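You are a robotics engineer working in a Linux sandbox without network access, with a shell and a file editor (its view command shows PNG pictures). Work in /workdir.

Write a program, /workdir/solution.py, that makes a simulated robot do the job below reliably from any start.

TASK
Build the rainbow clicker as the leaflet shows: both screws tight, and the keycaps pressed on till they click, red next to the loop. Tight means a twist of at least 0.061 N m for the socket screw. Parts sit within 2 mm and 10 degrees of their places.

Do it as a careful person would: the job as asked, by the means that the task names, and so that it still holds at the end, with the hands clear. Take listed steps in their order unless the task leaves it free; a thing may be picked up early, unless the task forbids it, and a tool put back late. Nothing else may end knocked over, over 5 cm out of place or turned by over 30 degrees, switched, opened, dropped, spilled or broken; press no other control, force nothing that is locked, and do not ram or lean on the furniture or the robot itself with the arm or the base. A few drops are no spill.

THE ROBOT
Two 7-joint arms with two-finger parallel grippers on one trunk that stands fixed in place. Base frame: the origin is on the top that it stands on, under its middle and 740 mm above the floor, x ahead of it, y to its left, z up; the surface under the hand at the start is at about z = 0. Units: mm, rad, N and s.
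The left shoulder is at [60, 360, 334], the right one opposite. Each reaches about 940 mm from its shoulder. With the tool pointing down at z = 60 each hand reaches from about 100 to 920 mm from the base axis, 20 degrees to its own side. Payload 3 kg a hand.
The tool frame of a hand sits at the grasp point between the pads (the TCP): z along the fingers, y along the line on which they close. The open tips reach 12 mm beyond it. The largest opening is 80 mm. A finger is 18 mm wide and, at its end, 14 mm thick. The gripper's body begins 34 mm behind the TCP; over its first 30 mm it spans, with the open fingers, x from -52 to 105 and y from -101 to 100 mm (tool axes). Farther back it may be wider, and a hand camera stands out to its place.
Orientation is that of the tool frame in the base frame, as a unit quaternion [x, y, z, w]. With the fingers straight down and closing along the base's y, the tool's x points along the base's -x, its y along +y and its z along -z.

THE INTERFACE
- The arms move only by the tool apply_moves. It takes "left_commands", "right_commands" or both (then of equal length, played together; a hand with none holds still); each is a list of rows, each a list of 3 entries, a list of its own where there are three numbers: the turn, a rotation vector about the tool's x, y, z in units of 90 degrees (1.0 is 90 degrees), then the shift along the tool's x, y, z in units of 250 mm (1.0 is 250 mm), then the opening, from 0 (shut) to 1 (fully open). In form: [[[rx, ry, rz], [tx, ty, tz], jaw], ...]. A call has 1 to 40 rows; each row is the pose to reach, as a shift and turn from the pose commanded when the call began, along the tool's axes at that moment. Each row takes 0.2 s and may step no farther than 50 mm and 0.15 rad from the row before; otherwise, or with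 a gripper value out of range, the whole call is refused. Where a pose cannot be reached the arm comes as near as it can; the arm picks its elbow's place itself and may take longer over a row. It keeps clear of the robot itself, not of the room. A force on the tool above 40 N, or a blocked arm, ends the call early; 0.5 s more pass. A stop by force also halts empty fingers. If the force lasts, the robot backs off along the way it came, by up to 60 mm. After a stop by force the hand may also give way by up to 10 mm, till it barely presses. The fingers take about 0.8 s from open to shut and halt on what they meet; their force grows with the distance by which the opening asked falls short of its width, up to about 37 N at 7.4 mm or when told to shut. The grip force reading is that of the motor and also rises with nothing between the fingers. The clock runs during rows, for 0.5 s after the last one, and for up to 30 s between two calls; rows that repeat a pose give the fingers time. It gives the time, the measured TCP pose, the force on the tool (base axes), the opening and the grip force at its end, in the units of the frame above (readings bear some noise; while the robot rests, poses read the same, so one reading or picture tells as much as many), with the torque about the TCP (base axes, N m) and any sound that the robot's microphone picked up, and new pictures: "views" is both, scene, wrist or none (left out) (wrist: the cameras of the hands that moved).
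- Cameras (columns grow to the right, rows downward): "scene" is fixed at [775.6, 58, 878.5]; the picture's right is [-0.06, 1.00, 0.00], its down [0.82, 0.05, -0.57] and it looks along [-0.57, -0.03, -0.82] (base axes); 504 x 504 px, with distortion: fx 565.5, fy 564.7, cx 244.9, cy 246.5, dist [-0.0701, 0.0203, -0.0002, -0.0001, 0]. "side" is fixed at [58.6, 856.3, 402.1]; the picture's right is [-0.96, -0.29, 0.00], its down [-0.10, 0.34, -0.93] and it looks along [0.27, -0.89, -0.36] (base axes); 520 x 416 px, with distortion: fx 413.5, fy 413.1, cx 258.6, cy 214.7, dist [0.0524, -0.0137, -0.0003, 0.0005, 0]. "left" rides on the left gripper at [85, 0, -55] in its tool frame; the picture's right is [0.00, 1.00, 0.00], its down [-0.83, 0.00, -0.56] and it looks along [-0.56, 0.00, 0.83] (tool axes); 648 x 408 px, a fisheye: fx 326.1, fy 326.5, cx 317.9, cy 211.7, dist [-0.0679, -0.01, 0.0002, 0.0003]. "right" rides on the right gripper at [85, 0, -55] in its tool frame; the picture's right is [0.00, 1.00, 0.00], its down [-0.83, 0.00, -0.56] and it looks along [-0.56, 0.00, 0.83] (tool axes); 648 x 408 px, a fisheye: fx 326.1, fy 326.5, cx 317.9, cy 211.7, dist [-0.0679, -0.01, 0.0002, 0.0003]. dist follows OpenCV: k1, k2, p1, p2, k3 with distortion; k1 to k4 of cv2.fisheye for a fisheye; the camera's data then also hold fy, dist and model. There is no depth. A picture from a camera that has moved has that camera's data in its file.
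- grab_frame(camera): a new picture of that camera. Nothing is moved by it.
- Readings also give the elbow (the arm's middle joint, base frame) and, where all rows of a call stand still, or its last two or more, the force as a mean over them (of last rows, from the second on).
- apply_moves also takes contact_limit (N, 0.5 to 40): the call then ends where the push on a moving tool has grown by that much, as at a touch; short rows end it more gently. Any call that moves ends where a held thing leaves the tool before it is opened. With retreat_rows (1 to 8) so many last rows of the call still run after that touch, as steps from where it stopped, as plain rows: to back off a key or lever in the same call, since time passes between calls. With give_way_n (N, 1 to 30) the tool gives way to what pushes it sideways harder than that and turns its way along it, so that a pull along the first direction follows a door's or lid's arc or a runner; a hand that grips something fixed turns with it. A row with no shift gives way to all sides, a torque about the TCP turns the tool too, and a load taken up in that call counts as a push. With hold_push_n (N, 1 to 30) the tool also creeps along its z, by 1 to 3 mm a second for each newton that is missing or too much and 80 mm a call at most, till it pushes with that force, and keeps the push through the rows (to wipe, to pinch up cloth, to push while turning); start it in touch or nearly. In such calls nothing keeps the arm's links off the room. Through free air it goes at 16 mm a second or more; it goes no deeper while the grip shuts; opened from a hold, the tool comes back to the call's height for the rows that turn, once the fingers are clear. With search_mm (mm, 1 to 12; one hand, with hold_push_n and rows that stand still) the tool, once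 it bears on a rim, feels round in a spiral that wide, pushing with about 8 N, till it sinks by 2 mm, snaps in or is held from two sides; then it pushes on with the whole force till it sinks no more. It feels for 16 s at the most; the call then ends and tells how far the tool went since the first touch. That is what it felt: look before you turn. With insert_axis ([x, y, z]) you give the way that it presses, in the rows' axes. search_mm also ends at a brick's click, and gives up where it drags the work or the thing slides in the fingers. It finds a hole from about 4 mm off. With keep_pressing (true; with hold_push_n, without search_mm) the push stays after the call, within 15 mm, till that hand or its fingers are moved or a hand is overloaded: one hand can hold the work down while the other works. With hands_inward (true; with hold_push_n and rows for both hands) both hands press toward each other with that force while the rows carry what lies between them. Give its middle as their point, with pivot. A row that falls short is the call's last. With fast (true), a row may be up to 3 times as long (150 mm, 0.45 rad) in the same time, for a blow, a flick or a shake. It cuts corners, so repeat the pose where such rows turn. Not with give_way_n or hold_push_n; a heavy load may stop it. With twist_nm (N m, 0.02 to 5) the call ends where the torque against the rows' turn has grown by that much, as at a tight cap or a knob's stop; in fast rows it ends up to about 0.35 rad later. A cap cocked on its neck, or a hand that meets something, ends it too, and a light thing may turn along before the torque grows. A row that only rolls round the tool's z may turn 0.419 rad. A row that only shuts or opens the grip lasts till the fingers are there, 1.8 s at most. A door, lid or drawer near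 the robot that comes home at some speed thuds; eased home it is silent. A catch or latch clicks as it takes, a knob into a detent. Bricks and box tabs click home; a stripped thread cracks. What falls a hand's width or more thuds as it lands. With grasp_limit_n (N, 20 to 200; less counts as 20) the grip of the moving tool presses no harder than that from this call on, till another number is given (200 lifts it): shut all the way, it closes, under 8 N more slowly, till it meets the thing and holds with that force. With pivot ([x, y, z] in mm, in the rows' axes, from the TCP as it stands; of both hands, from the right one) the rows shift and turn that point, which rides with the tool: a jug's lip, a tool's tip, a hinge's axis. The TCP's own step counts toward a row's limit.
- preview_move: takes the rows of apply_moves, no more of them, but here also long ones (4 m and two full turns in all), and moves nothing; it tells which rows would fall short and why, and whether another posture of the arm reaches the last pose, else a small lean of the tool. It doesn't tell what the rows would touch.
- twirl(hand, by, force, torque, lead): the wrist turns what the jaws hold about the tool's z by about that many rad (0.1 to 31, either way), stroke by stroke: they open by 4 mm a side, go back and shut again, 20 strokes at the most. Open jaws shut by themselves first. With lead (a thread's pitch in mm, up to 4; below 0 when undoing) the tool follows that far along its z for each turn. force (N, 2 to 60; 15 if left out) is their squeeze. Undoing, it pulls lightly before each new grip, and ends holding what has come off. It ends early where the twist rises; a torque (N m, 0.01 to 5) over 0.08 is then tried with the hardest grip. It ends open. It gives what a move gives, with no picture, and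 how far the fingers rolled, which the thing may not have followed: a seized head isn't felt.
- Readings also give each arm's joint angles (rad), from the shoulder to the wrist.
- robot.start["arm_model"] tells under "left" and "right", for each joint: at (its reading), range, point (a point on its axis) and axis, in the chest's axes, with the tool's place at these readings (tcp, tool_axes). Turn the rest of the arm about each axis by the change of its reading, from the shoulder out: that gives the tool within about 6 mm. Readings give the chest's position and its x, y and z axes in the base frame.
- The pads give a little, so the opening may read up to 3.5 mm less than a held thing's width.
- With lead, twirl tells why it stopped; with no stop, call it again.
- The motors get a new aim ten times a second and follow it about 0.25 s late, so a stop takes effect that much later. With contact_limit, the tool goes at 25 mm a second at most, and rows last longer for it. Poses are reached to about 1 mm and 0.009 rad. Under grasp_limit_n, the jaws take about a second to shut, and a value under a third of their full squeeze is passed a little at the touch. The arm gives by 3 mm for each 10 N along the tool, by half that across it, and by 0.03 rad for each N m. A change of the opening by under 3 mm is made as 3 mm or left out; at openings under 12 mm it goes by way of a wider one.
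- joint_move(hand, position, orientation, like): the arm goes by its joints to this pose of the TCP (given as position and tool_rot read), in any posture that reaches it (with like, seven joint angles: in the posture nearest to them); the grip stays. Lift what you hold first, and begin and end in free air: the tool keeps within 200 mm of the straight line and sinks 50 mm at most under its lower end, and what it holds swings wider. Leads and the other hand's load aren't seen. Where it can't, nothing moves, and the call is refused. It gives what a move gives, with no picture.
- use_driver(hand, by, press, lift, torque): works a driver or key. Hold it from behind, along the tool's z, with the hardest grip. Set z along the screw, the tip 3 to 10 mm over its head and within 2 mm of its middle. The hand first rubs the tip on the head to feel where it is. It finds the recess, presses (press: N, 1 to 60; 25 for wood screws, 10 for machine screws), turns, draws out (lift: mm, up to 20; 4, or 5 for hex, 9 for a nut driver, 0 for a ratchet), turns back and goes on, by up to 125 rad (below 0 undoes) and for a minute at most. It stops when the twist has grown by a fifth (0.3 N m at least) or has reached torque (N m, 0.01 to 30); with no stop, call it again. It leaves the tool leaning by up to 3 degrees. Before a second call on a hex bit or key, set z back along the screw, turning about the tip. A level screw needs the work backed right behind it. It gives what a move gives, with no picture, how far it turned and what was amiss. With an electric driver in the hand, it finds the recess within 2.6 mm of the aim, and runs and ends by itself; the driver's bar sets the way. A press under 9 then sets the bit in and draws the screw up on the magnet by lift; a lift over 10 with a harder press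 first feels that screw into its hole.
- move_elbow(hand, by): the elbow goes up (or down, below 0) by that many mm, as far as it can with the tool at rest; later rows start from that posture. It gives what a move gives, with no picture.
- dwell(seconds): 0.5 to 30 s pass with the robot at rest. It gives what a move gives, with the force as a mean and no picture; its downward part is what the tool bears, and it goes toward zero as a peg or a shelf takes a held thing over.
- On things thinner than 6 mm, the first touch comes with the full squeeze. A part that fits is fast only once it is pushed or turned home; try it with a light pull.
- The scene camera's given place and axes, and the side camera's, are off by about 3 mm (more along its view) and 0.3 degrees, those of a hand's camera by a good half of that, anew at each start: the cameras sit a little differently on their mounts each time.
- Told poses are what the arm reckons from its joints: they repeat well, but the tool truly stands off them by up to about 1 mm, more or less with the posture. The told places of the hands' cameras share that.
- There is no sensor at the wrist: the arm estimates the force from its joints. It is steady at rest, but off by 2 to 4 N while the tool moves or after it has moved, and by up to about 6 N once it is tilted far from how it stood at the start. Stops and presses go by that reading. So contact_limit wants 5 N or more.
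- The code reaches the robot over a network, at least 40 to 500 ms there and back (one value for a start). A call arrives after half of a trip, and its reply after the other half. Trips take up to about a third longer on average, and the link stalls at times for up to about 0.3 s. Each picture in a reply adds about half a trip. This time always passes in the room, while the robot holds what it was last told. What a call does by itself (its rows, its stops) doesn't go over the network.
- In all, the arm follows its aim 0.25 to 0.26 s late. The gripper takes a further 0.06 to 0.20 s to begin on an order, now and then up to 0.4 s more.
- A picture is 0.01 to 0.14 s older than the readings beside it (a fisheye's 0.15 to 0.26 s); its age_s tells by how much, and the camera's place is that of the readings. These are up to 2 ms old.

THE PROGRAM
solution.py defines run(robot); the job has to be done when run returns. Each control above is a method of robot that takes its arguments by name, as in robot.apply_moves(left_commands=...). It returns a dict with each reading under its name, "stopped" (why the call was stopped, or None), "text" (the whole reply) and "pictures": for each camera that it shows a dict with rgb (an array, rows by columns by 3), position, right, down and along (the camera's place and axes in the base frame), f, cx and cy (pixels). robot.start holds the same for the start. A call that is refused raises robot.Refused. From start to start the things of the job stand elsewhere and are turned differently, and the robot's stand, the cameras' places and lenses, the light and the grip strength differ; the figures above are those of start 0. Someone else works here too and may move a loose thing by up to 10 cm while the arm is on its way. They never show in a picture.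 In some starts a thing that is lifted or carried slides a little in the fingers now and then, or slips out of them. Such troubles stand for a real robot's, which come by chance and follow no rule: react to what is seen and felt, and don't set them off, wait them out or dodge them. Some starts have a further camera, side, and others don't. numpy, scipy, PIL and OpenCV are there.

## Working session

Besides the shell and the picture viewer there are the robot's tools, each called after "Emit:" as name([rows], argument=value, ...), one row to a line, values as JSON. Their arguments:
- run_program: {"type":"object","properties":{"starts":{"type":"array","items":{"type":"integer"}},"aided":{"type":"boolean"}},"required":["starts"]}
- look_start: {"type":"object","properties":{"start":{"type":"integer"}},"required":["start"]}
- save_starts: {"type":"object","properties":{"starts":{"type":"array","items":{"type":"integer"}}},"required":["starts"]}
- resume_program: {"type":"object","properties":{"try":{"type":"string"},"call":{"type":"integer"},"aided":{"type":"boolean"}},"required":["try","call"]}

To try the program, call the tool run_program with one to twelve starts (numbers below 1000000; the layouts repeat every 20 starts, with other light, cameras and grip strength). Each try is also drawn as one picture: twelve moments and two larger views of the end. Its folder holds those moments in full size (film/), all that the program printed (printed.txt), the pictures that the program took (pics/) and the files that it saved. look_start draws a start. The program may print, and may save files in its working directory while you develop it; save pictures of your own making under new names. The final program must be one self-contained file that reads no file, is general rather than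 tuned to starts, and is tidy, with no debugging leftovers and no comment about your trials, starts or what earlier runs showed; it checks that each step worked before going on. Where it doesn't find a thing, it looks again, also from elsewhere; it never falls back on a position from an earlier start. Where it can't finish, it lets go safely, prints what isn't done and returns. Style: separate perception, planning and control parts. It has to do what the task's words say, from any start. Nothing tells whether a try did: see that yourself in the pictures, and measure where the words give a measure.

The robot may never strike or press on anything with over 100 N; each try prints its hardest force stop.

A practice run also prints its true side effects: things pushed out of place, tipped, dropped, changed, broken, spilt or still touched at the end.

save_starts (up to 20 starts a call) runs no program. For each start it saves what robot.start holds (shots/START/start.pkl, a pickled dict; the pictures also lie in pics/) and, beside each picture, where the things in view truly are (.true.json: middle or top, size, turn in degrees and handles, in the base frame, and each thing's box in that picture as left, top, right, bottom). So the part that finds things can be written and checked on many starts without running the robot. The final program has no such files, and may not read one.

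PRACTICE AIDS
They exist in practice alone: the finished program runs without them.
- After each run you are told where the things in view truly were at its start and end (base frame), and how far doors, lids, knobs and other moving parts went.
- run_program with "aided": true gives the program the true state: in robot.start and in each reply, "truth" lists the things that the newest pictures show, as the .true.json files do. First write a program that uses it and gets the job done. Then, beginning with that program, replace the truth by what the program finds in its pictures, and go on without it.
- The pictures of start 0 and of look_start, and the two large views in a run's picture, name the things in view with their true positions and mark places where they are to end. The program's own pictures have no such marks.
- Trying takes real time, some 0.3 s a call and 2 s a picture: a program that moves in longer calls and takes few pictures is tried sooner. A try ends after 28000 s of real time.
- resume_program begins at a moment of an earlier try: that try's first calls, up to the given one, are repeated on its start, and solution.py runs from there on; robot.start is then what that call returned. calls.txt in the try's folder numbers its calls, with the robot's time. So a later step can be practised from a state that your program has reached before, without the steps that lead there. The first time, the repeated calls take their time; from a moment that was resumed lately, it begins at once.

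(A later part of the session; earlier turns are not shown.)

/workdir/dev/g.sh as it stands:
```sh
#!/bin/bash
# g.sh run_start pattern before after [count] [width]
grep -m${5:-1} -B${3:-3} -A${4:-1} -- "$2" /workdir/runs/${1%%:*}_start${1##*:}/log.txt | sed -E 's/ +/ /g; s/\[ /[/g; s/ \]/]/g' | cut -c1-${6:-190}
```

```bash
cd /workdir && dev/g.sh 047:52 "passed its limit" 3 2 1 150; echo; dev/g.sh 047:67 "passed its limit" 3 1 3 150; echo; dev/g.sh 047:72 "STEP 10" 0 22 1 150 | grep -v "take see"
```

```text
2137.0 take bring the purple keycap to its place left c-9 [225.56 30.01 41.2] y-90.5 t179.8 [0.1 0.3 0.9 2.8 -0.8 0.3 -3.] cpu0.0
2137.7 fit_hold v259 d [0.11 0.12 0.] [-0. -0. -0.] ag0.18 es0.11 TRUE [-0.2 -0.7 -3.9] y90.0 t0
2137.7 fit_case v259 [0.23 0.21 0.13] ag0.51 es0.69
2146.3 STOP left the force on the tool passed its limit at 94 N (the readings are from after the stop) None [1.5 1.5 0.] 21.4
2146.3 click False at 35.18
2149.6 sits v260 d [3.98 -0.65 -0.] [0. -0. -1.6] ag0.54 es0.49 

 82.1 press 6 went 1.8 to 28.65 [0.9 1.1 -0.5] 12.2
 83.5 felt left 0.78 case z 17.55
 96.2 take touch the case right c0 [248.81 33.92 29.35] y-94.5 t180.0 [-0.9 -0.6 2.2 2.5 1. 0.5 -1.1] cpu0.1
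 101.1 STOP right the force on the tool passed its limit at 40 N (the readings are from after the stop) None [-1.9 0.1 1.] 12.2
 101.1 press 6 went 1.6 to 28.95 [-1.9 0.1 1.] 12.2
--
1329.5 fit_hold v125 d [1.63 -0.12 -0.] [-0. 0. -0.] ag0.23 es0.50 TRUE [0.1 1.2 -2.2] y175.0 t0
1329.5 fit_case v125 [0.48 -0.29 -0.19] ag0.54 es0.85
1339.9 click False at 44.52
1350.7 STOP right the force on the tool passed its limit at 88 N (the readings are from after the stop) snap [0.6 -1.3 5.3] 21.1
1350.7 click True at 42.32
--
1841.7 take bring the purple keycap to its place left c-9 [244.89 -29.84 45.01] y84.9 t179.9 [-1.3 -0.3 2.5 2.6 0.6 0.3 -1.] cpu0.0
1842.5 fit_hold v164 d [-1.92 0.07 -0.] [0. -0. -0.] ag0.80 es1.00 TRUE [0.7 1.5 -0.2] y174.0 t0
1842.5 fit_case v164 [0.75 -0.32 0.15] ag0.54 es0.60
1853.2 STOP left the force on the tool passed its limit at 56 N (the readings are from after the stop) snap [-0.3 1.8 3.3] 21.4
1853.2 click True at 40.72

1085.8 STEP 10 tighten -94.0 real 1076
1108.6 take take the screwdriver right c0 [352.27 -82.4 90.45] y30.6 t160.0 [0.6 0.1 0.1 2.5 0.1 0.9 -3.] cpu0.1
1109.5 pick v119 d [0.48 0.32 0.] [-0. 0. 1.4] ag0.70 es0.62 TRUE [1.1 -0.4 -0.1] y-88.0 t0
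1119.6 grip 23.4 [-1.2 1.1 0.8] 31.9
1121.2 STOP right the held thing left the tool None [-1. 0.4 0.4] 0.0
1121.2 SETBACK the right arm was stopped: stopped in row 5 (right hand): the held thing left the tool; the commanded pose is now the measured one v119
1142.0 fit_case v122 [-0.52 -0.56 0.02] ag0.66 es0.83
1154.6 fit screwdriver [123, 124] [265.15 -17.05 17.22] y-16.6 t90.0 s-0.04 True TRUE [40.7 -37.8 40.8] y-89.0 t2
1233.2 fit screwdriver [139, 140] [162.15 40.48 17.22] y-13.3 t90.0 s-0.21 True 
```

```bash
cd /workdir && ls && wc -l src/*.py
```

```text
__pycache__
build.sh
dev
dump.py
pics
runs
shots
solution.py
src
start0
   161 src/0_geometry.py
   352 src/1_perception.py
   149 src/2_scene.py
   291 src/3_parts.py
   472 src/4_planning.py
   283 src/5_handling.py
   279 src/6_control.py
   188 src/7_job.py
   439 src/8_steps.py
  2614 total
```

```bash
cd /workdir && cat src/8_steps.py
```

```text
# ======================================================================================
# The job: taking parts and putting them down
# ======================================================================================

# Where to try, in this order, round a place at which something does not go in.
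PROBES = np.vstack([np.zeros(3), ring(1, 0, 4)[[0, 2, 1, 3]], ring(2, 0, 2), square(2, 0)])


class Handler(Scout):
    """Takes parts, measures how they sit in the fingers, and puts them down."""

    def __init__(self, robot):
        super().__init__(robot)
        self.fees = {kind: {(hand, kind.holds[0]): 0 for hand in HANDS} for kind in [*STOCK, DRIVER]}

    @property
    def loaded(self):
        """The arm that holds a part, if any."""
        return next((arm for arm in self.arms.values() if arm.load), None)

    def fetch(self, kind, tasks):
        """Takes a part in the hold that its tasks need, laying it down on the way if it lies badly."""
        fees = self.fees[kind] = self.handling.fees(kind, tasks)
        arm = self.loaded
        if arm:
            fee = self.handling.least_cost(tasks(arm.hand, arm.load))
            if arm.load.chances > 0 and fee < min(fees.values(), default=np.inf) + 50:
                return arm
            self.put_down(arm)
        if not fees:
            raise NoWay(f"neither hand can bring the {kind.name} to its place")
        for _ in range(5):
            part = self.locate(kind)
            if self.seize(part) or (self.examine_neighbours(part) and self.seize(part)):
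                part.chances = 2
                return self.loaded
            if part.ready and kind not in STOCK:
                raise NoWay(f"found no way to take the {kind.name}")
            self.shift(part)
        raise Setback(f"cannot get the {kind.name} to lie well")

    def seize(self, part):
        """Takes a part in its final hold, if it lies well for that."""
        grasps = self.handling.final_grasps(part, self.fees[part.kind]) if part.ready else []
        try:
            way = self.pilot.take(grasps, f"take the {part.kind.name}", 110 if part.kind in STOCK else np.inf)
        except NoWay:
            return False
        self.pick(part, *way)
        return True

    def shift(self, part):
        """Takes a part in any hold and puts it down where it lies better. If that is hard, makes room for it."""
        grasps, part.backing = self.handling.interim_grasps(part), 0.7 * part.backing
        others = {replace(option, cost=option.cost + 130): other for other in self.world.neighbours(part)
                  if other.measured for option in itertools.islice(self.handling.interim_grasps(other), 10)}
        for _ in range(4):
            try:
                option, arm = self.pilot.take([*itertools.islice(grasps, 30), *others], f"get at the {part.kind.name}")
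            except NoWay:
                continue
            self.pick(others.get(option, part), option, arm)
            return self.put_down(arm)
        if self.world.floor(part.place) > self.world.table and norm(from_base(part.place)) < 102:
            return self.shove_mat(part)
        raise NoWay(f"cannot get at the {part.kind.name}")

    def shove_mat(self, part):
        option, arm = self.pilot.take(self.handling.shoves(part), "push the mat")
        _, start, end = option.poses
        arm.settle(start, tolerance=1)
        self.shaken = True
        arm.nudge(end.p - start.p, pace=3, contact_limit=22)
        arm.nudge(0.2 * (start.p - end.p))
        arm.nudge(UP * 35)
        self.find_case_again()

    def pick(self, part, option, arm):
        kind, (above, grasp) = part.kind, option.poses
        view = arm.look()
        seen, score = refit([view], kind, part.pose)
        if view.sees(part.place) and score < 0:
            self.handling.failures.append(grasp)
            raise Setback(f"the {kind.name} is no longer where it was")
        if part.ready and grasp.R[2, 2] < -0.97 and kind not in (SCREW, DRIVER) and score > kind.convincing / 2:
            above, grasp, part.pose = (seen @ part.pose.inverse @ pose for pose in (above, grasp, part.pose))
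        arm.move(above)
        arm.settle(grasp)
        if kind is SCREW and part.flat:
            arm.press(2.5)
            part.pose = part.pose.shifted(UP * np.clip(arm.lowest - self.world.floor(part.place), -1.5, 1.5))
            arm.nudge(0.5 * UP)
        arm.grip(0.0)
        part.backing, part.measured, part.flat, part.chances = 2.0, False, False, 0
        if not 2.5 < arm.width < option.opening - 3:
            self.handling.failures.append(grasp)
            part.backing = self.trust(kind, part.place)
            self.dead_ends.append((kind, part.place))
            for neighbour in self.world.neighbours(part):
                neighbour.measured = False
            raise Setback(f"missed the {kind.name}")
        arm.load, part.held = part, squeezed(kind, arm.pose.inverse @ part.pose)
        arm.move(above, reach=10)

    def put_down(self, arm):
        """Frees a hand: the screwdriver goes back in its holder, the plate on its rest, the others on a free spot."""
        part = arm.load
        if part.kind is DRIVER:
            with suppress(NoWay, BadHold):
                return self.stow(arm)
        if part.kind is TOP_PLATE:
            options = self.handling.homings(arm.hand, part)
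        else:
            options = self.handling.releases(arm.hand, part, round(arm.width), self.fees[part.kind])
        option, _ = self.pilot.take(options, f"lay the {part.kind.name} down")
        arm.settle(option.poses[1].shifted(3 * UP), tolerance=1.5)
        arm.press(4)
        return self.let_go(arm)

    def stow(self, arm):
        """Stands the screwdriver in its holder."""
        driver, holder = arm.load, self.world.holder
        option, _ = self.pilot.take(self.handling.homings(arm.hand, driver), "reach the holder")
        view = arm.look()
        self.measure_hold(driver, [view])
        seen = align([view], HOLDER, sweep([view], HOLDER, holder, 9), LEVEL)
        if edge_share([view], HOLDER, seen) > 0.55:
            holder = seen
        home = Pose(holder.p, option.poses[1].R @ driver.held.R)
        self.feel_in(arm, home.shifted(UP * 10) @ driver.held.inverse, depth=HOLDER_HEIGHT - 6, spread=1.5)
        arm.press(12)
        self.let_go(arm, rise=50)
        driver.pose, driver.flat = home, True

    def let_go(self, arm, rise=28.0):
        part, arm.load = arm.load, None
        part.pose, part.held = arm.pose @ part.held, None
        arm.grip(max(arm.width + 9, 16))
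        arm.nudge(UP * rise)
        return part

    def measure_hold(self, part, views):
        """Measures a held part in the last of some views, and rules it out of them all."""
        kind, pose = part.kind, fit_hold(views[-1], part.kind, part.held)
        if pose is None:
            raise BadHold(f"the {kind.name} has slid in the fingers")
        part.held = views[-1].tool.inverse @ pose
        for view in views:
            view.cover(kind.boxes(view.tool @ part.held, 0.5))

    def feel_in(self, arm, tool, depth, spread):
        """Lowers the held part by `depth` into its seat, trying a little aside where it meets the rim."""
        mouth = tool.p[2] + depth
        for offset in spread * PROBES:
            arm.settle(tool.shifted(tool.levelled().R @ offset + UP * (depth + 1.5)))
            for level in sorted({mouth - min(depth, 3), tool.p[2]}, reverse=True):
                arm.press(arm.pose.p[2] - level + 1)
                if arm.pose.p[2] > level + 1.4:
                    break
            else:
                return
            arm.nudge(UP * (mouth + 2 - arm.pose.p[2]))
        self.handling.failures.append(tool)
        raise Setback(f"the {arm.load.kind.name} does not go in")

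    def recover(self, setback):
        """Gets the hands off the table after a setback, and takes note of what they have lost or run into."""
        if isinstance(setback, Bump) and self.loop_side:
            self.handling.failures += self.pilot.latest[:2]
            self.shaken = True
        for arm in self.arms.values():
            if arm.load and arm.width > 2:
                if arm.load.chances > 0 and isinstance(setback, NoWay):
                    self.handling.handicaps[arm.hand] += 100
                arm.load.chances -= 2 if isinstance(setback, (BadHold, NoWay)) else 1
                arm.nudge(UP * 15)
            elif arm.load:
                part = self.let_go(arm, rise=15)
                part.pose = part.kind.standing(part.pose, self.world.floor(part.place))
            elif arm.pose.p[2] < 150:
                if arm.opening == 0:
                    arm.grip(max(arm.width + 8, 14))
                arm.nudge(UP * 30)


# ======================================================================================
# The job: the steps of the leaflet
# ======================================================================================

# Heights above the top of the case.
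SWITCH_SEAT, CAP_SEAT = -5.0, 11.0
LOOSE_SCREW, TIGHT_SCREW = -0.3, -4.5
SOCKET_DEPTH = 3.5
DRIVEN_TIP = TIGHT_SCREW + 16.8 - SOCKET_DEPTH
# The least twist that the arm can tell from its own friction, well above what makes a screw tight (N m).
FIRM_TWIST = 0.25


class Job(Handler):
    """Builds the clicker step by step, checking each step."""

    def measure_case(self, views):
        case = fit_case(views, clicker_shape(self.world.parts, self.world.surface), self.world.case)
        if case is None or apart(case, self.world.case) > 3:
            self.shaken = True
            raise Setback("the case is not where it was")
        self.world.move_case(case)

    def aim(self, arm, tasks, asides=(0,)):
        """Brings the held part over its task and measures both there; gives the tool's poses for the task."""
        part, hold = arm.load, arm.load.held
        option, _ = self.pilot.take(tasks(arm.hand, part), f"bring the {part.kind.name} to its place")
        seats = [self.world.case.inverse @ pose @ part.held for pose in option.poses[1:]]
        views = []
        for aside in asides:
            if aside:
                arm.move(option.poses[0] @ Pose([0, aside, 0]))
            views.append(arm.look())
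        self.measure_hold(part, views)
        if norm(part.held.p - hold.p) > 20:
            raise BadHold(f"the {part.kind.name} has swung in the fingers")
        self.measure_case(views)
        return [self.world.case @ seat @ part.held.inverse for seat in seats]

    def sits(self, views, kind, seat):
        """Whether the views show a part of this kind in a seat."""
        pose = self.world.case @ seat
        if kind is SCREW:
            return any(screw_shows(view, self.world.case, seat) for view in views)
        if kind is TOP_PLATE:
            seen, score = refit(views, kind, pose)
        else:
            shape = Shape(standing_out(kind, BASE, self.world.surface - seat.p[2]), pitch=kind.shape.pitch)
            seen = align(views, shape, pose, LEVEL)
            score = agreement(views, shape, seen)[0]
        return score > 0.7 * kind.convincing and norm(seen.p - pose.p) < 2

    def confirm(self, part, seat, views):
        """Checks by eye, from up to four sides, that a part sits in a seat, and takes note of it."""
        while not (views and self.sits(views[-1:], part.kind, seat)):
            if len(views) == 4:
                return False
            views.append(self.view(self.handling.looks(part.place, views, [part]), f"the {part.kind.name}"))
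        part.seat, part.pose = seat, self.world.case @ seat
        self.note(part.kind, [])
        return True

    def build_in(self, insert, seat, kind):
        """Puts a part in a seat. One that was lost over the seat may sit in it already."""
        for part in self.world.loose(kind):
            over = not part.measured and norm((part.pose.p - self.world.case(seat.p))[:2]) < 8
            if over and self.confirm(part, seat, []):
                return
        arm = insert(kind, seat)
        if not self.confirm(self.let_go(arm), seat, [arm.look()]):
            raise Setback(f"the {kind.name} does not sit in its place")

    def insert_switch(self, kind, seat):
        tasks = partial(self.handling.placings, seat, 28)
        arm = self.fetch(kind, tasks)
        self.feel_in(arm, *self.aim(arm, tasks), depth=5, spread=1.2)
        return arm

    def insert_plate(self, kind, seat):
        tasks = partial(self.handling.placings, seat, 26)
        arm = self.fetch(kind, tasks)
        tool, = self.aim(arm, tasks, (-45, 45))
        arm.move(tool.shifted(UP * 20))
        self.feel_in(arm, tool, depth=5, spread=1.2)
        return arm

    def insert_screw(self, kind, seat):
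        """Sets a screw's tip in its hole in the plate, through which it drops when let go."""
        tasks = partial(self.handling.placings, raised(seat, PLATE_SEAT), 12)
        arm = self.fetch(kind, tasks)
        tool, = self.aim(arm, tasks, (10,))
        arm.move(tool.shifted(UP * 12))
        self.feel_in(arm, tool.shifted(-UP * 3), depth=3, spread=0.7)
        return arm

    def insert_cap(self, kind, seat):
        """Presses a keycap on its stem till it clicks, or till the fingers slide down its sides."""
        tasks = partial(self.handling.placings, seat, 24)
        arm = self.fetch(kind, tasks)
        tool, = self.aim(arm, tasks)
        for offset in PROBES[:5]:
            arm.settle(tool.shifted(tool.levelled().R @ offset + UP * 5))
            arm.load.clicked = arm.press_till_click(4)
            if arm.load.clicked or arm.pose.p[2] < tool.p[2] - 2:
                return arm
            arm.nudge(UP * 4)
        self.handling.failures.append(tool)
        raise Setback(f"the {kind.name} does not click")

    def measure_tip(self, arm, tool, spot):
        """Sets the driver's tip down on a spot of the plate to feel its height, then measures it there by eye."""
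        driver = arm.load
        arm.settle(tool.shifted(spot + UP * 9 - tool(driver.held.p)), tolerance=2)
        for _ in range(3):
            height = arm.pose.p[2]
            arm.press(6.5)
            if height - arm.pose.p[2] < 5:
                break
        driver.held = arm.pose.inverse @ along_sight(arm.pose @ driver.held, arm.pose(CAMERA_PLACE), spot[2])
        arm.nudge(UP * 3.5)
        view = arm.look()
        driver.held = view.tool.inverse @ fit_tip(view, view.tool @ driver.held)
        view.cover(DRIVER.boxes(view.tool @ driver.held, 0.5))
        arm.nudge(UP * 13)
        self.measure_case([view])

    def stroke(self, arm, start, angle):
        """Sets the driver in, turns it and comes back. Gives the tip's height and whether the screw stood firm."""
        tip = arm.load.held.p
        arm.settle(start, tolerance=0.4)
        arm.nudge(-UP * 7, pace=2.5)
        if start.p[2] - arm.pose.p[2] > 6.6:
            raise Setback("the key misses the screw")
        firm = (arm.spin(tip, strides(0, angle, 0.28), twist_nm=FIRM_TWIST)
                and arm.spin(tip, strides(0, 0.5, 0.1), twist_nm=FIRM_TWIST))
        height = self.world.case.inverse(arm.pose(tip))[2]
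        # A key that is wedged in its socket lifts the work with it; a wiggle lets that drop.
        back = [0, 0] + firm * [-0.06, -0.12, -0.18, -0.09, 0, 0.06, 0.12, 0]
        back += list(strides(0, -arm.turned_from(start), 0.42))
        arm.spin(tip, back, rises=np.minimum(3.5 * np.arange(1, len(back) + 1), 7))
        return height, firm

    def tighten(self, x):
        """Turns a screw till it is down and has stood firm against two strokes."""
        tasks = partial(self.handling.strokes, [x, 0, DRIVEN_TIP])
        screw, = [part for part in self.world.seated(SCREW) if part.seat.p[0] == x]
        arm = self.fetch(DRIVER, tasks)
        poses = self.aim(arm, tasks)
        sixths, socket = len(poses) - 1, self.world.case.inverse @ poses[0] @ arm.load.held
        self.measure_tip(arm, poses[0], self.world.case([x - 13 * np.sign(x), 0, PLATE_SEAT]))
        tool = self.world.case @ socket @ arm.load.held.inverse
        arm.move(tool.shifted(UP * 14))
        lowest, firm, misses = [DRIVEN_TIP + LOOSE_SCREW - TIGHT_SCREW], 0, 0
        while firm < 2:
            start = tool.shifted(0.8 * PROBES[misses % 5] + UP * (lowest[-1] + 5 - DRIVEN_TIP))
            height, stood = self.stroke(arm, start, stroke_angle(sixths))
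            misses += height > lowest[-1] + 1.5
            lowest.append(np.clip(height, DRIVEN_TIP, lowest[-1]))
            firm += stood and height < DRIVEN_TIP + 2.5
            if firm < 2 and len(lowest) > 28 // sixths and lowest[-28 // sixths] - lowest[-1] < 0.3:
                self.handling.failures.append(tool)
                raise Setback("the screw does not turn")
        screw.seat = Pose([x, 0, TIGHT_SCREW])
        arm.load.chances = 2
        arm.nudge(UP * 20)

    def return_driver(self):
        if self.loaded:
            self.put_down(self.loaded)
        for _ in range(3):
            driver = self.locate(DRIVER)
            if driver.ready:
                return
            self.shift(driver)
        raise Setback("the screwdriver does not stay in its holder")

    def fit_cap(self, kind):
        """Presses a keycap on; if it has not clicked while it was held, once more with the fingertips."""
        if not self.world.seated(kind):
            self.build_in(self.insert_cap, Pose([-self.loop_side * POCKETS[CAPS.index(kind)], 0, CAP_SEAT]), kind)
        cap, = self.world.seated(kind)
        if not cap.clicked:
            top = cap.pose(2 * kind.middle)
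            option, arm = self.pilot.take(self.handling.touches(top, HANDS, 4.0), f"press the {kind.name}")
            arm.settle(option.poses[1].shifted(UP * 4), tolerance=1)
            cap.clicked = arm.press_till_click(3)
            arm.nudge(UP * 25)
        if not cap.clicked:
            cap.seat, cap.measured, cap.flat = None, True, True
            raise Setback(f"the {kind.name} does not click")

    def steps(self):
        yield "finding the kit", self.learn_table
        for number, x in enumerate(POCKETS, 1):
            yield f"switch {number}", partial(self.build_in, self.insert_switch, Pose([x, 0, SWITCH_SEAT]), SWITCH)
        yield "the top plate", partial(self.build_in, self.insert_plate, Pose(UP * PLATE_SEAT), TOP_PLATE)
        for number, x in enumerate(SCREW_HOLES, 1):
            yield f"screw {number}", partial(self.build_in, self.insert_screw, Pose([x, 0, LOOSE_SCREW]), SCREW)
        for number, x in enumerate(SCREW_HOLES, 1):
            yield f"tightening screw {number}", partial(self.tighten, x)
        yield "putting the screwdriver back", self.return_driver
        for kind in CAPS:
            yield f"the {kind.name}", partial(self.fit_cap, kind)
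        yield "checking that the screwdriver still stands", self.return_driver

    def attempt(self, step, patience=14):
        """Does a step, trying anew after each setback as long as the patience lasts."""
        if self.handling:
            self.handling.handicaps = dict.fromkeys(HANDS, 0)
        while True:
            try:
                if self.shaken:
                    self.find_case_again()
                return step()
            except Setback as setback:
                self.recover(setback)
                patience -= setback.weight
                if patience <= 0:
                    raise

    def withdraw(self):
        """Puts down whatever is still held and takes the hands clear."""
        if self.loaded:
            self.put_down(self.loaded)
        if self.pilot:
            self.pilot.park()

    def abandon(self):
        """Lowers whatever is still held till it touches something, and lets go of it there."""
        arm = self.loaded
        if arm:
            lowest = min(arm.lowest, (arm.pose @ arm.load.held)(arm.load.kind.corners)[:, 2].min())
            arm.nudge(UP * (self.world.table - lowest), pace=15, contact_limit=7)
            self.let_go(arm, rise=80)

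    def build(self):
        steps = list(self.steps())
        try:
            while steps:
                self.attempt(steps[0][1])
                steps.pop(0)
            print("The clicker is built.")
        except Setback as setback:
            print(f"Gave up: {setback}. Not done: {', '.join(name for name, _ in steps)}.")
        try:
            self.shaken = False
            self.attempt(self.withdraw, patience=6)
        except Setback as setback:
            print(f"The hands are not parked: {setback}.")
            self.abandon()


def run(robot):
    Job(robot).build()
```

```bash
cd /workdir && cat src/6_control.py src/7_job.py
```

```text
# ======================================================================================
# Control
# ======================================================================================

class Setback(Exception):
    """A step did not work out; it may when tried anew."""
    weight = 1  # how much of the patience for a step it uses up


class Lost(Setback):
    """A part is nowhere to be seen."""
    weight = 5


class NoWay(Setback):
    """The arms cannot get to a pose."""
    weight = 2


class Bump(Setback):
    """An arm has met something on its way."""


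class BadHold(Setback):
    """A part does not sit in the fingers as it should."""


class Arm:
    """Commands to one arm, and its newest readings."""

    def __init__(self, robot, hand):
        self.robot, self.hand, self.reply = robot, hand, robot.start
        self.opening = min(80.0, self.width)
        self.load, self.clicks = None, 0
        self.mount, self.gains = np.zeros(6), np.ones(3, np.float32)

    def reading(self, name):
        return np.array(self.reply[f"{self.hand}_{name}"], float)

    @property
    def pose(self):
        return Pose(self.reading("position"), Rotation.from_quat(self.reading("tool_rot")).as_matrix())

    @property
    def joints(self):
        return self.reading("joint angles")

    @property
    def width(self):
        return float(self.reading("grip_width"))

    @property
    def lowest(self):
        """The height of the fingers' lowest corner."""
        return min(box.points()[:, 2].min() for box in finger_boxes(self.pose, self.width))

    def rows(self, steps):
        """Poses in the frame of the pose last commanded, as rows whose turns run on without a jump."""
        rows, last = [], np.zeros(3)
        for step in steps:
            vector = turn_vector(step.R)
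            last = min((vector + k * 2 * np.pi * unit(vector) for k in (0, -1, 1)), key=lambda v: norm(v - last))
            rows.append([(last / (90 * DEG)).tolist(), (step.p / 250).tolist(), self.opening / 80])
        return {f"{self.hand}_commands": rows}

    def play(self, steps, **options):
        self.reply = self.robot.apply_moves(**self.rows(steps), **options)
        self.clicks += any(sound in str(self.reply.get("heard")) for sound in ("snap", "click"))
        return self.reply["stopped"]

    def run(self, poses, **options):
        """Goes through close poses in free air."""
        origin = self.pose
        while poses:
            steps = [origin.inverse @ pose for pose in poses[:40]]
            steps = list(itertools.takewhile(lambda step: norm(turn_vector(step.R)) < 3, steps))
            stopped = self.play(steps, **options)
            if stopped:
                raise Bump(f"the {self.hand} arm was stopped: {stopped}")
            origin, poses = poses[len(steps) - 1], poses[len(steps):]
        miss = self.pose.twist_to(origin)
        if norm(miss[:3]) > 8 or norm(miss[3:]) > 0.08:
            raise NoWay(f"the {self.hand} arm fell short")

    def follow(self, legs):
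        """Goes along legs, resting at the corners; an empty hand turns twice as fast."""
        poses = []
        for leg in legs:
            brisk = self.load is None and norm(leg[-1].p - leg[0].p) < 25 * len(leg)
            poses += poses[-1:] + (leg[::-2][::-1] if brisk else leg)
        self.run(poses, fast=self.load is None)

    def move(self, target, reach=45.0):
        self.run(between(self.pose, target, reach=reach))

    def settle(self, target, tolerance=0.3):
        """Goes to a pose, slowly at the end, and takes out what friction leaves of the error at the load's tip."""
        way, tip = target.p - self.pose.p, self.load.held.p if self.load else np.zeros(3)
        near = target.shifted(-way * min(1, 3.9 / (norm(way) + 1e-9)))
        self.run(between(self.pose, near, reach=5) + between(near, target, reach=1.4), contact_limit=22)
        for _ in range(4):
            miss, skew = target(tip) - self.pose(tip), self.pose.twist_to(target)[3:]
            skew *= np.abs(skew) > 0.012
            if np.abs(miss * [1, 1, 0.6]).max() <= tolerance and not skew.any():
                break
            self.play([Pose(tip).nudged(0.7 * np.r_[miss @ self.pose.R, skew]) @ Pose(-tip)])

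    def nudge(self, shift, pace=8.0, **options):
        """Shifts the commanded pose, whatever the tool bears on."""
        count = int(norm(shift) / pace) + 1
        return self.play([Pose(shift @ self.pose.R * k / count) for k in range(1, count + 1)], **options)

    def press(self, depth):
        """Pushes down lightly by that much and takes back what the tool did not go."""
        goal = self.pose.p[2] - depth
        if not self.nudge(-UP * depth, pace=max(1.5, depth / 12), contact_limit=20):
            self.ease(goal)

    def ease(self, commanded):
        """Takes the load off a tool that was sent down to a height and did not get there."""
        stuck = self.pose.p[2] - commanded
        if stuck > 0.9:
            self.nudge(UP * (stuck - 0.6), pace=4.0)

    def press_till_click(self, way):
        """Goes down a short way, then pushes harder and harder, up to about 35 N. Tells whether it clicked."""
        commanded, clicks = self.pose.p[2], self.clicks
        for step in (way + 4, 2.5, 2.5, 2, 1.5, 1.5):
            commanded -= step
            if self.nudge(-UP * step, pace=1.5):
                return self.clicks > clicks
            if self.clicks > clicks or norm(self.reading("contact_force")) > 33:
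                break
        self.ease(commanded)
        return self.clicks > clicks

    def spin(self, tip, angles, rises=0.0, **options):
        """Turns the tool clockwise about the upright line through a point of its frame, a row to each angle."""
        down = -UP @ self.pose.R
        steps = [Pose(tip - down * rise, turn(down * angle)) @ Pose(-tip) for angle, rise in np.broadcast(angles, rises)]
        stopped = self.play(steps, fast=True, **options)
        if stopped and "torque" not in stopped:
            raise Bump(f"the {self.hand} arm was stopped: {stopped}")
        return bool(stopped)

    def turned_from(self, pose):
        """How far the tool is turned clockwise from a pose, as seen from above."""
        return (pose.yaw - self.pose.yaw + 0.5) % (2 * np.pi) - 0.5

    def change_posture(self, target, posture):
        try:
            self.reply = self.robot.joint_move(hand=self.hand, position=target.p.tolist(), like=posture.tolist(),
                                               orientation=Rotation.from_matrix(target.R).as_quat().tolist())
        except self.robot.Refused:
            return False
        if self.reply["stopped"]:
            raise Bump(f"the {self.hand} arm was stopped: {self.reply['stopped']}")
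        return True

    def raise_elbow(self):
        with suppress(self.robot.Refused):
            self.reply = self.robot.move_elbow(hand=self.hand, by=150)

    def can_pass(self, poses):
        """Asks the robot whether its own joints and links let the tool through these poses."""
        origin = self.pose.inverse
        steps = [origin @ pose for pose in poses[::-(len(poses) // 20 + 1)][::-1]]
        try:
            reply = self.robot.preview_move(**self.rows(steps))
        except self.robot.Refused:
            return False
        return f"{self.hand} hand would fall short" not in reply

    def grip(self, opening):
        self.opening = opening
        self.play([BASE])

    def look(self):
        self.play([BASE], views="wrist")
        return self.corrected(View(self.reply["pictures"][self.hand], self.hand, self.pose, self.width))

    def corrected(self, view):
        view.correct(self.mount, self.gains)
        return view


class Pilot:
    """Takes the arms to where the planner's options begin, one arm at a time."""

    def __init__(self, arms, planner, active):
        self.arms, self.planner, self.active = arms, planner, active
        self.latest = []

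    def effort(self, option):
        arm, goal = self.arms[option.hand], option.poses[0]
        twist = arm.pose.twist_to(goal)
        return (option.cost + 2 * norm(twist[3:]) + 0.005 * norm(twist[:3])
                + 0.11 * max(0, -SIDE[option.hand] * goal.p[1]) + 10 * (self.active == OTHER[option.hand]))

    def take(self, options, what, limit=np.inf):
        """Goes to the first pose of the best option that can be reached; gives that option and its arm."""
        if self.active and self.planner.chains[self.active].swivel(self.arms[self.active].joints) > 150:
            self.arms[self.active].raise_elbow()
        order = itertools.count()
        queue = sorted((self.effort(option), next(order), option, None, False)
                       for option in options if self.arms[OTHER[option.hand]].load is None)
        while queue and queue[0][0] < limit:
            cost, _, option, posture, anew = heapq.heappop(queue)
            if posture is None:
                for posture, anew in itertools.product(self.planner.postures(option.hand, option.poses), (0, 1)):
                    extra = self.planner.chains[option.hand].strain(posture) + 12 * anew
                    heapq.heappush(queue, (cost + extra, next(order), option, posture, anew))
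                continue
            with suppress(NoWay):
                self.latest = option.poses
                if (not anew or self.change_posture(option, posture)) and self.travel(option, posture):
                    return option, self.arms[option.hand]
        raise NoWay(f"found no way to {what}")

    def clear_fingers(self, arm, opening):
        """Raises an empty hand till its fingers are free to move to another opening."""
        room = self.planner.room(arm.hand)
        bodies = [hand_body(round(width)) for width in np.linspace(arm.width, opening, 4)]
        for rise in range(0, 121, 15):
            if all(room.gap(body, arm.pose.shifted(UP * rise), 3) >= 3 for body in bodies):
                return rise and arm.nudge(UP * rise, pace=15)

    def plans(self, finder, option, posture):
        arm = self.arms[option.hand]
        if arm.load:
            body = hand_body(arm.width, arm.load.kind, arm.load.held)
        else:
            body = hand_body(option.opening or arm.opening)
            self.clear_fingers(arm, option.opening or arm.opening)
        for route in finder(option, posture, arm.pose, arm.joints, body):
            if self.active == OTHER[option.hand]:
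                self.park()
            yield route

    def set_out(self, arm, option, route):
        self.active = option.hand
        if arm.load is None:
            arm.opening = option.opening or arm.opening
        arm.follow(route.legs)
        return all(self.assume(arm, posture) for posture in route.postures)

    def travel(self, option, posture):
        arm = self.arms[option.hand]
        for route in itertools.islice(self.plans(self.planner.routes, option, posture), 3):
            if arm.can_pass(sum(route.legs, []) + self.planner.onward(option.poses)):
                return self.set_out(arm, option, route)
        return False

    def change_posture(self, option, posture):
        arm = self.arms[option.hand]
        for route in self.plans(self.planner.changes, option, posture):
            if norm(arm.pose.p - route.legs[-1][-1].p) < 10 or arm.can_pass(sum(route.legs, [])):
                return self.set_out(arm, option, route)
        return False

    def assume(self, arm, posture):
        """Takes an arm to a posture in short moves of its joints, which keep to the straight way there."""
        change = np.abs(posture - arm.joints)
        steps = np.linspace(arm.joints, posture, int(change[:6].max() / 0.7) + 2)[1:] if change.max() > 0.08 else []
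        return all(arm.change_posture(self.planner.chains[arm.hand].forward(step)[0], step) for step in steps)

    def park(self):
        """Takes the arm that is out back to its side, in its usual posture."""
        if self.active:
            arm, target, usual = self.arms[self.active], parking(self.active), self.planner.usual[self.active]
            try:
                self.take([Option(0, arm.hand, [target])], "park")
            except NoWay:
                raise Setback(f"the {arm.hand} arm cannot get out of the way") from None
            if np.abs(arm.joints - usual).max() > 0.3:
                arm.change_posture(target, usual)
            self.active = None


# ======================================================================================
# The job: finding things
# ======================================================================================

# Camera places (for the left hand) and tilts from which the whole table is seen.
SURVEY = [(400, 400, 380, 34), (270, 300, 370, 42), (270, 150, 370, 48), (400, 110, 380, 32)]
# The hand's yaws and tilts for seeing the case from all round.
KIT_LOOKS = np.array([(0, 0), (-80, 10), (0, 40), (90, 0), (170, 10)]) * DEG


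class Scout:
    """Takes the cameras round the table and keeps the model of the room up to date."""

    def __init__(self, robot):
        self.arms = {hand: Arm(robot, hand) for hand in HANDS}
        chest = Pose(robot.start["chest position"], turn(turn_vector(np.transpose(robot.start["chest axes"]))))
        self.chains = {hand: Chain(robot.start["arm_model"][hand], chest) for hand in HANDS}
        self.world = self.handling = self.pilot = self.loop_side = None
        self.dead_ends, self.surveys = [], 0
        self.shaken = False  # whether the mat may have slid

    def survey_poses(self, hand):
        """The poses of a survey; each later survey looks from somewhat elsewhere."""
        stray = min(self.surveys, 1) * leaning(2.4 * self.surveys)[:, 0]
        for x, y, z, tilt in SURVEY:
            axes = tool_axes(0.3 * stray[1], tilt * DEG)
            yield Pose([x, y * SIDE[hand], z] + 30 * stray - axes @ CAMERA_PLACE, axes)

    def first_survey(self):
        for arm in self.arms.values():
            above = raised(arm.pose, 345)
            arm.follow([between(arm.pose, above), between(above, parking(arm.hand))])
        views = []
        for hand in ("left", "right"):
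            for pose in self.survey_poses(hand):
                self.arms[hand].move(pose)
                views.append(self.arms[hand].look())
            if hand == "left":
                self.arms[hand].move(parking(hand))
        self.surveys += 1
        return views

    def survey(self):
        views = []
        for hand in sorted(HANDS, key=lambda hand: hand != self.pilot.active):
            for pose in self.survey_poses(hand):
                with suppress(NoWay):
                    views.append(self.view([Option(0, hand, [pose], 80.0)], "the table"))
        self.surveys += 1
        return views

    def view(self, options, what):
        _, arm = self.pilot.take(options, f"see {what}")
        view = arm.look()
        if arm.load:
            view.cover(arm.load.kind.boxes(view.tool @ arm.load.held, 2))
        return view

    def kit_views(self, hand, looks):
        views = []
        for yaw, tilt in looks:
            with suppress(NoWay):
                views.append(self.view(self.handling.overviews(hand, -SIDE[hand] * yaw, tilt), "the kit"))
        return views

    def fit_kit(self, views, plate, case, height_slack):
        """Measures the kit and the cameras; gives the kit's frame and the top plate's pose."""
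        (plate, case), mounts = calibrate(views, [PLATE, case_shape()], [plate, case], height_slack)
        kit = Pose([*case.p[:2], (case.p[2] - CASE_HEIGHT + plate.p[2] - PLATE_REST[2]) / 2], leaning(case.yaw))
        for hand, arm in self.arms.items():
            own = [view for view in views if view.hand == hand]
            arm.mount, arm.gains = mounts[hand], arm.gains * white_balance(own, kit)
            for view in own:
                arm.corrected(view)
        return kit, Pose([*plate.p[:2], kit.p[2] + PLATE_REST[2]], plate.R)

    def furnish(self, world, plate, views, active):
        """Takes up a new model of the room, with the parts that the views show."""
        world.parts = [Part(TOP_PLATE, plate, measured=True, flat=True)]
        planner = Planner(self.chains, world)
        self.world, self.handling, self.pilot = world, Handling(planner), Pilot(self.arms, planner, active)
        for kind in STOCK:
            self.note(kind, sightings(views, kind, world))

    def feel_case(self, hand):
        """How much higher than it looks a hand feels the top of the case to be."""
        option, arm = self.pilot.take(self.handling.touches(self.world.case.p, [hand], 12.0), "touch the case")
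        arm.settle(option.poses[1].shifted(UP * 3), tolerance=1)
        arm.press(6)
        error = arm.lowest - self.world.case.p[2]
        arm.nudge(UP * 25)
        return error

    def learn_table(self):
        views = self.first_survey()
        plate = spot_plate(views, 18)
        if plate is None:
            raise Setback("cannot find the kit")
        plate = search(views, PLATE, [plate], lattice(*[np.arange(-4, 5)] * 2, np.arange(-8, 9, 2)))[0]
        kit, plate = self.fit_kit(views, plate, plate @ Pose(UP * CASE_HEIGHT - PLATE_REST), 50)
        scenery = find_leaflet(views, kit), find_cloths(views, kit)
        self.furnish(World(kit, *scenery), plate, views, "right")
        for hand in ("right", "left"):
            views += self.kit_views(hand, KIT_LOOKS)
        kit, plate = self.fit_kit(views, plate, self.world.case, 50)
        self.world.move_kit(kit)
        self.world.move_case(kit.shifted(UP * CASE_HEIGHT))
        errors = []
        for hand in ("left", "right"):
            with suppress(NoWay):
                errors.append(self.feel_case(hand))
        rise = UP * np.mean([error for error in errors if abs(error) < 2.8] or [0])
        kit, plate = self.fit_kit(views, plate.shifted(rise), self.world.case.shifted(rise), 0.02)
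        self.furnish(World(kit, *scenery), plate, views, self.pilot.active)
        self.loop_side = loop_side(views, self.world.case)

    def find_case_again(self):
        views = self.kit_views(self.pilot.active or "left", KIT_LOOKS[:3])
        case = views and fit_case(views, clicker_shape(self.world.parts, self.world.surface), self.world.case, span=45)
        self.shaken = False
        if not case:
            raise Lost("cannot find the case")
        self.world.move_case(case)

    def trust(self, kind, place):
        """What is left of the trust in a place after the times that no such part was to be had there."""
        return 0.6 ** sum(other is kind and norm(place - at) < 20 for other, at in self.dead_ends)

    def note(self, kind, seen):
        """Takes the likeliest of the sightings and of the known loose parts of a kind as its parts."""
        parts = self.world.loose(kind)
        for place, backing in seen:
            if all(norm((place - part.place)[:2]) > 14 for part in parts):
                parts.append(Part(kind, kind.posed(place, np.eye(3)), backing * self.trust(kind, place)))
        others = [part for part in self.world.parts if part not in parts]
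        missing = STOCK.get(kind, 1) - sum(part.kind is kind for part in others)
        spare = 2 if missing and kind in (SWITCH, SCREW) else 0
        self.world.parts = others + sorted(parts, key=lambda part: -part.backing)[:missing + spare]

    def locate(self, kind):
        """Finds a loose part of a kind and measures how it lies."""
        for attempt in range(4):
            if kind is DRIVER and not self.world.loose(kind):
                self.world.parts.append(Part(kind, self.world.holder, 0.5, flat=True))
            if attempt:
                self.note(kind, sightings(self.survey(), kind, self.world))
            for _ in range(6):
                part = max(self.world.loose(kind), key=lambda part: part.backing, default=None)
                if part and self.examine(part):
                    return part
        raise Lost(f"cannot find the {kind.name}")

    def examine(self, part):
        """Looks at a part from close by. If it is not there, notes what is to be seen round about."""
        kind, place, views, seen = part.kind, part.place, [], []
        while len(views) < 4:
            views.append(self.view(self.handling.looks(place, views, [part]), f"the {kind.name}"))
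            if len(views) < (2 if kind.faces else 3):
                continue
            (pose, score), flat = refit(views, kind, part.pose) if part.flat else (None, 0), True
            if score > kind.convincing:
                break
            seen = sightings(views[-2:], kind, self.world, place, 140)
            near = [at for at, _ in seen if norm((at - place)[:2]) < 30]
            if near:
                pose, score, flat = fit_part(views, kind, min(near, key=lambda at: norm(at - place)), self.world)
            if not near or score < kind.convincing / 2 or (flat and score > kind.convincing + 0.1):
                break
        known = [other.place for other in self.world.loose(kind) if other.measured and other is not part]
        if score > kind.convincing and all(norm(pose(kind.middle) - at) > 6 for at in known):
            part.backing = part.backing if part.measured else max(part.backing, 1.0)
            part.pose, part.flat, part.measured = pose, flat, True
            return True
        self.dead_ends.append((kind, place))
        self.world.parts.remove(part)
        self.note(kind, [(at, 0.8 * backing) for at, backing in seen if backing > 0.35])
        return False

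    def examine_neighbours(self, part):
        """Measures the parts round a part that are known only roughly; tells whether there were any."""
        rough = [other for other in self.world.neighbours(part) if not other.measured]
        for other in rough:
            if other in self.world.parts:
                with suppress(NoWay):
                    self.examine(other)
        return bool(rough)
```

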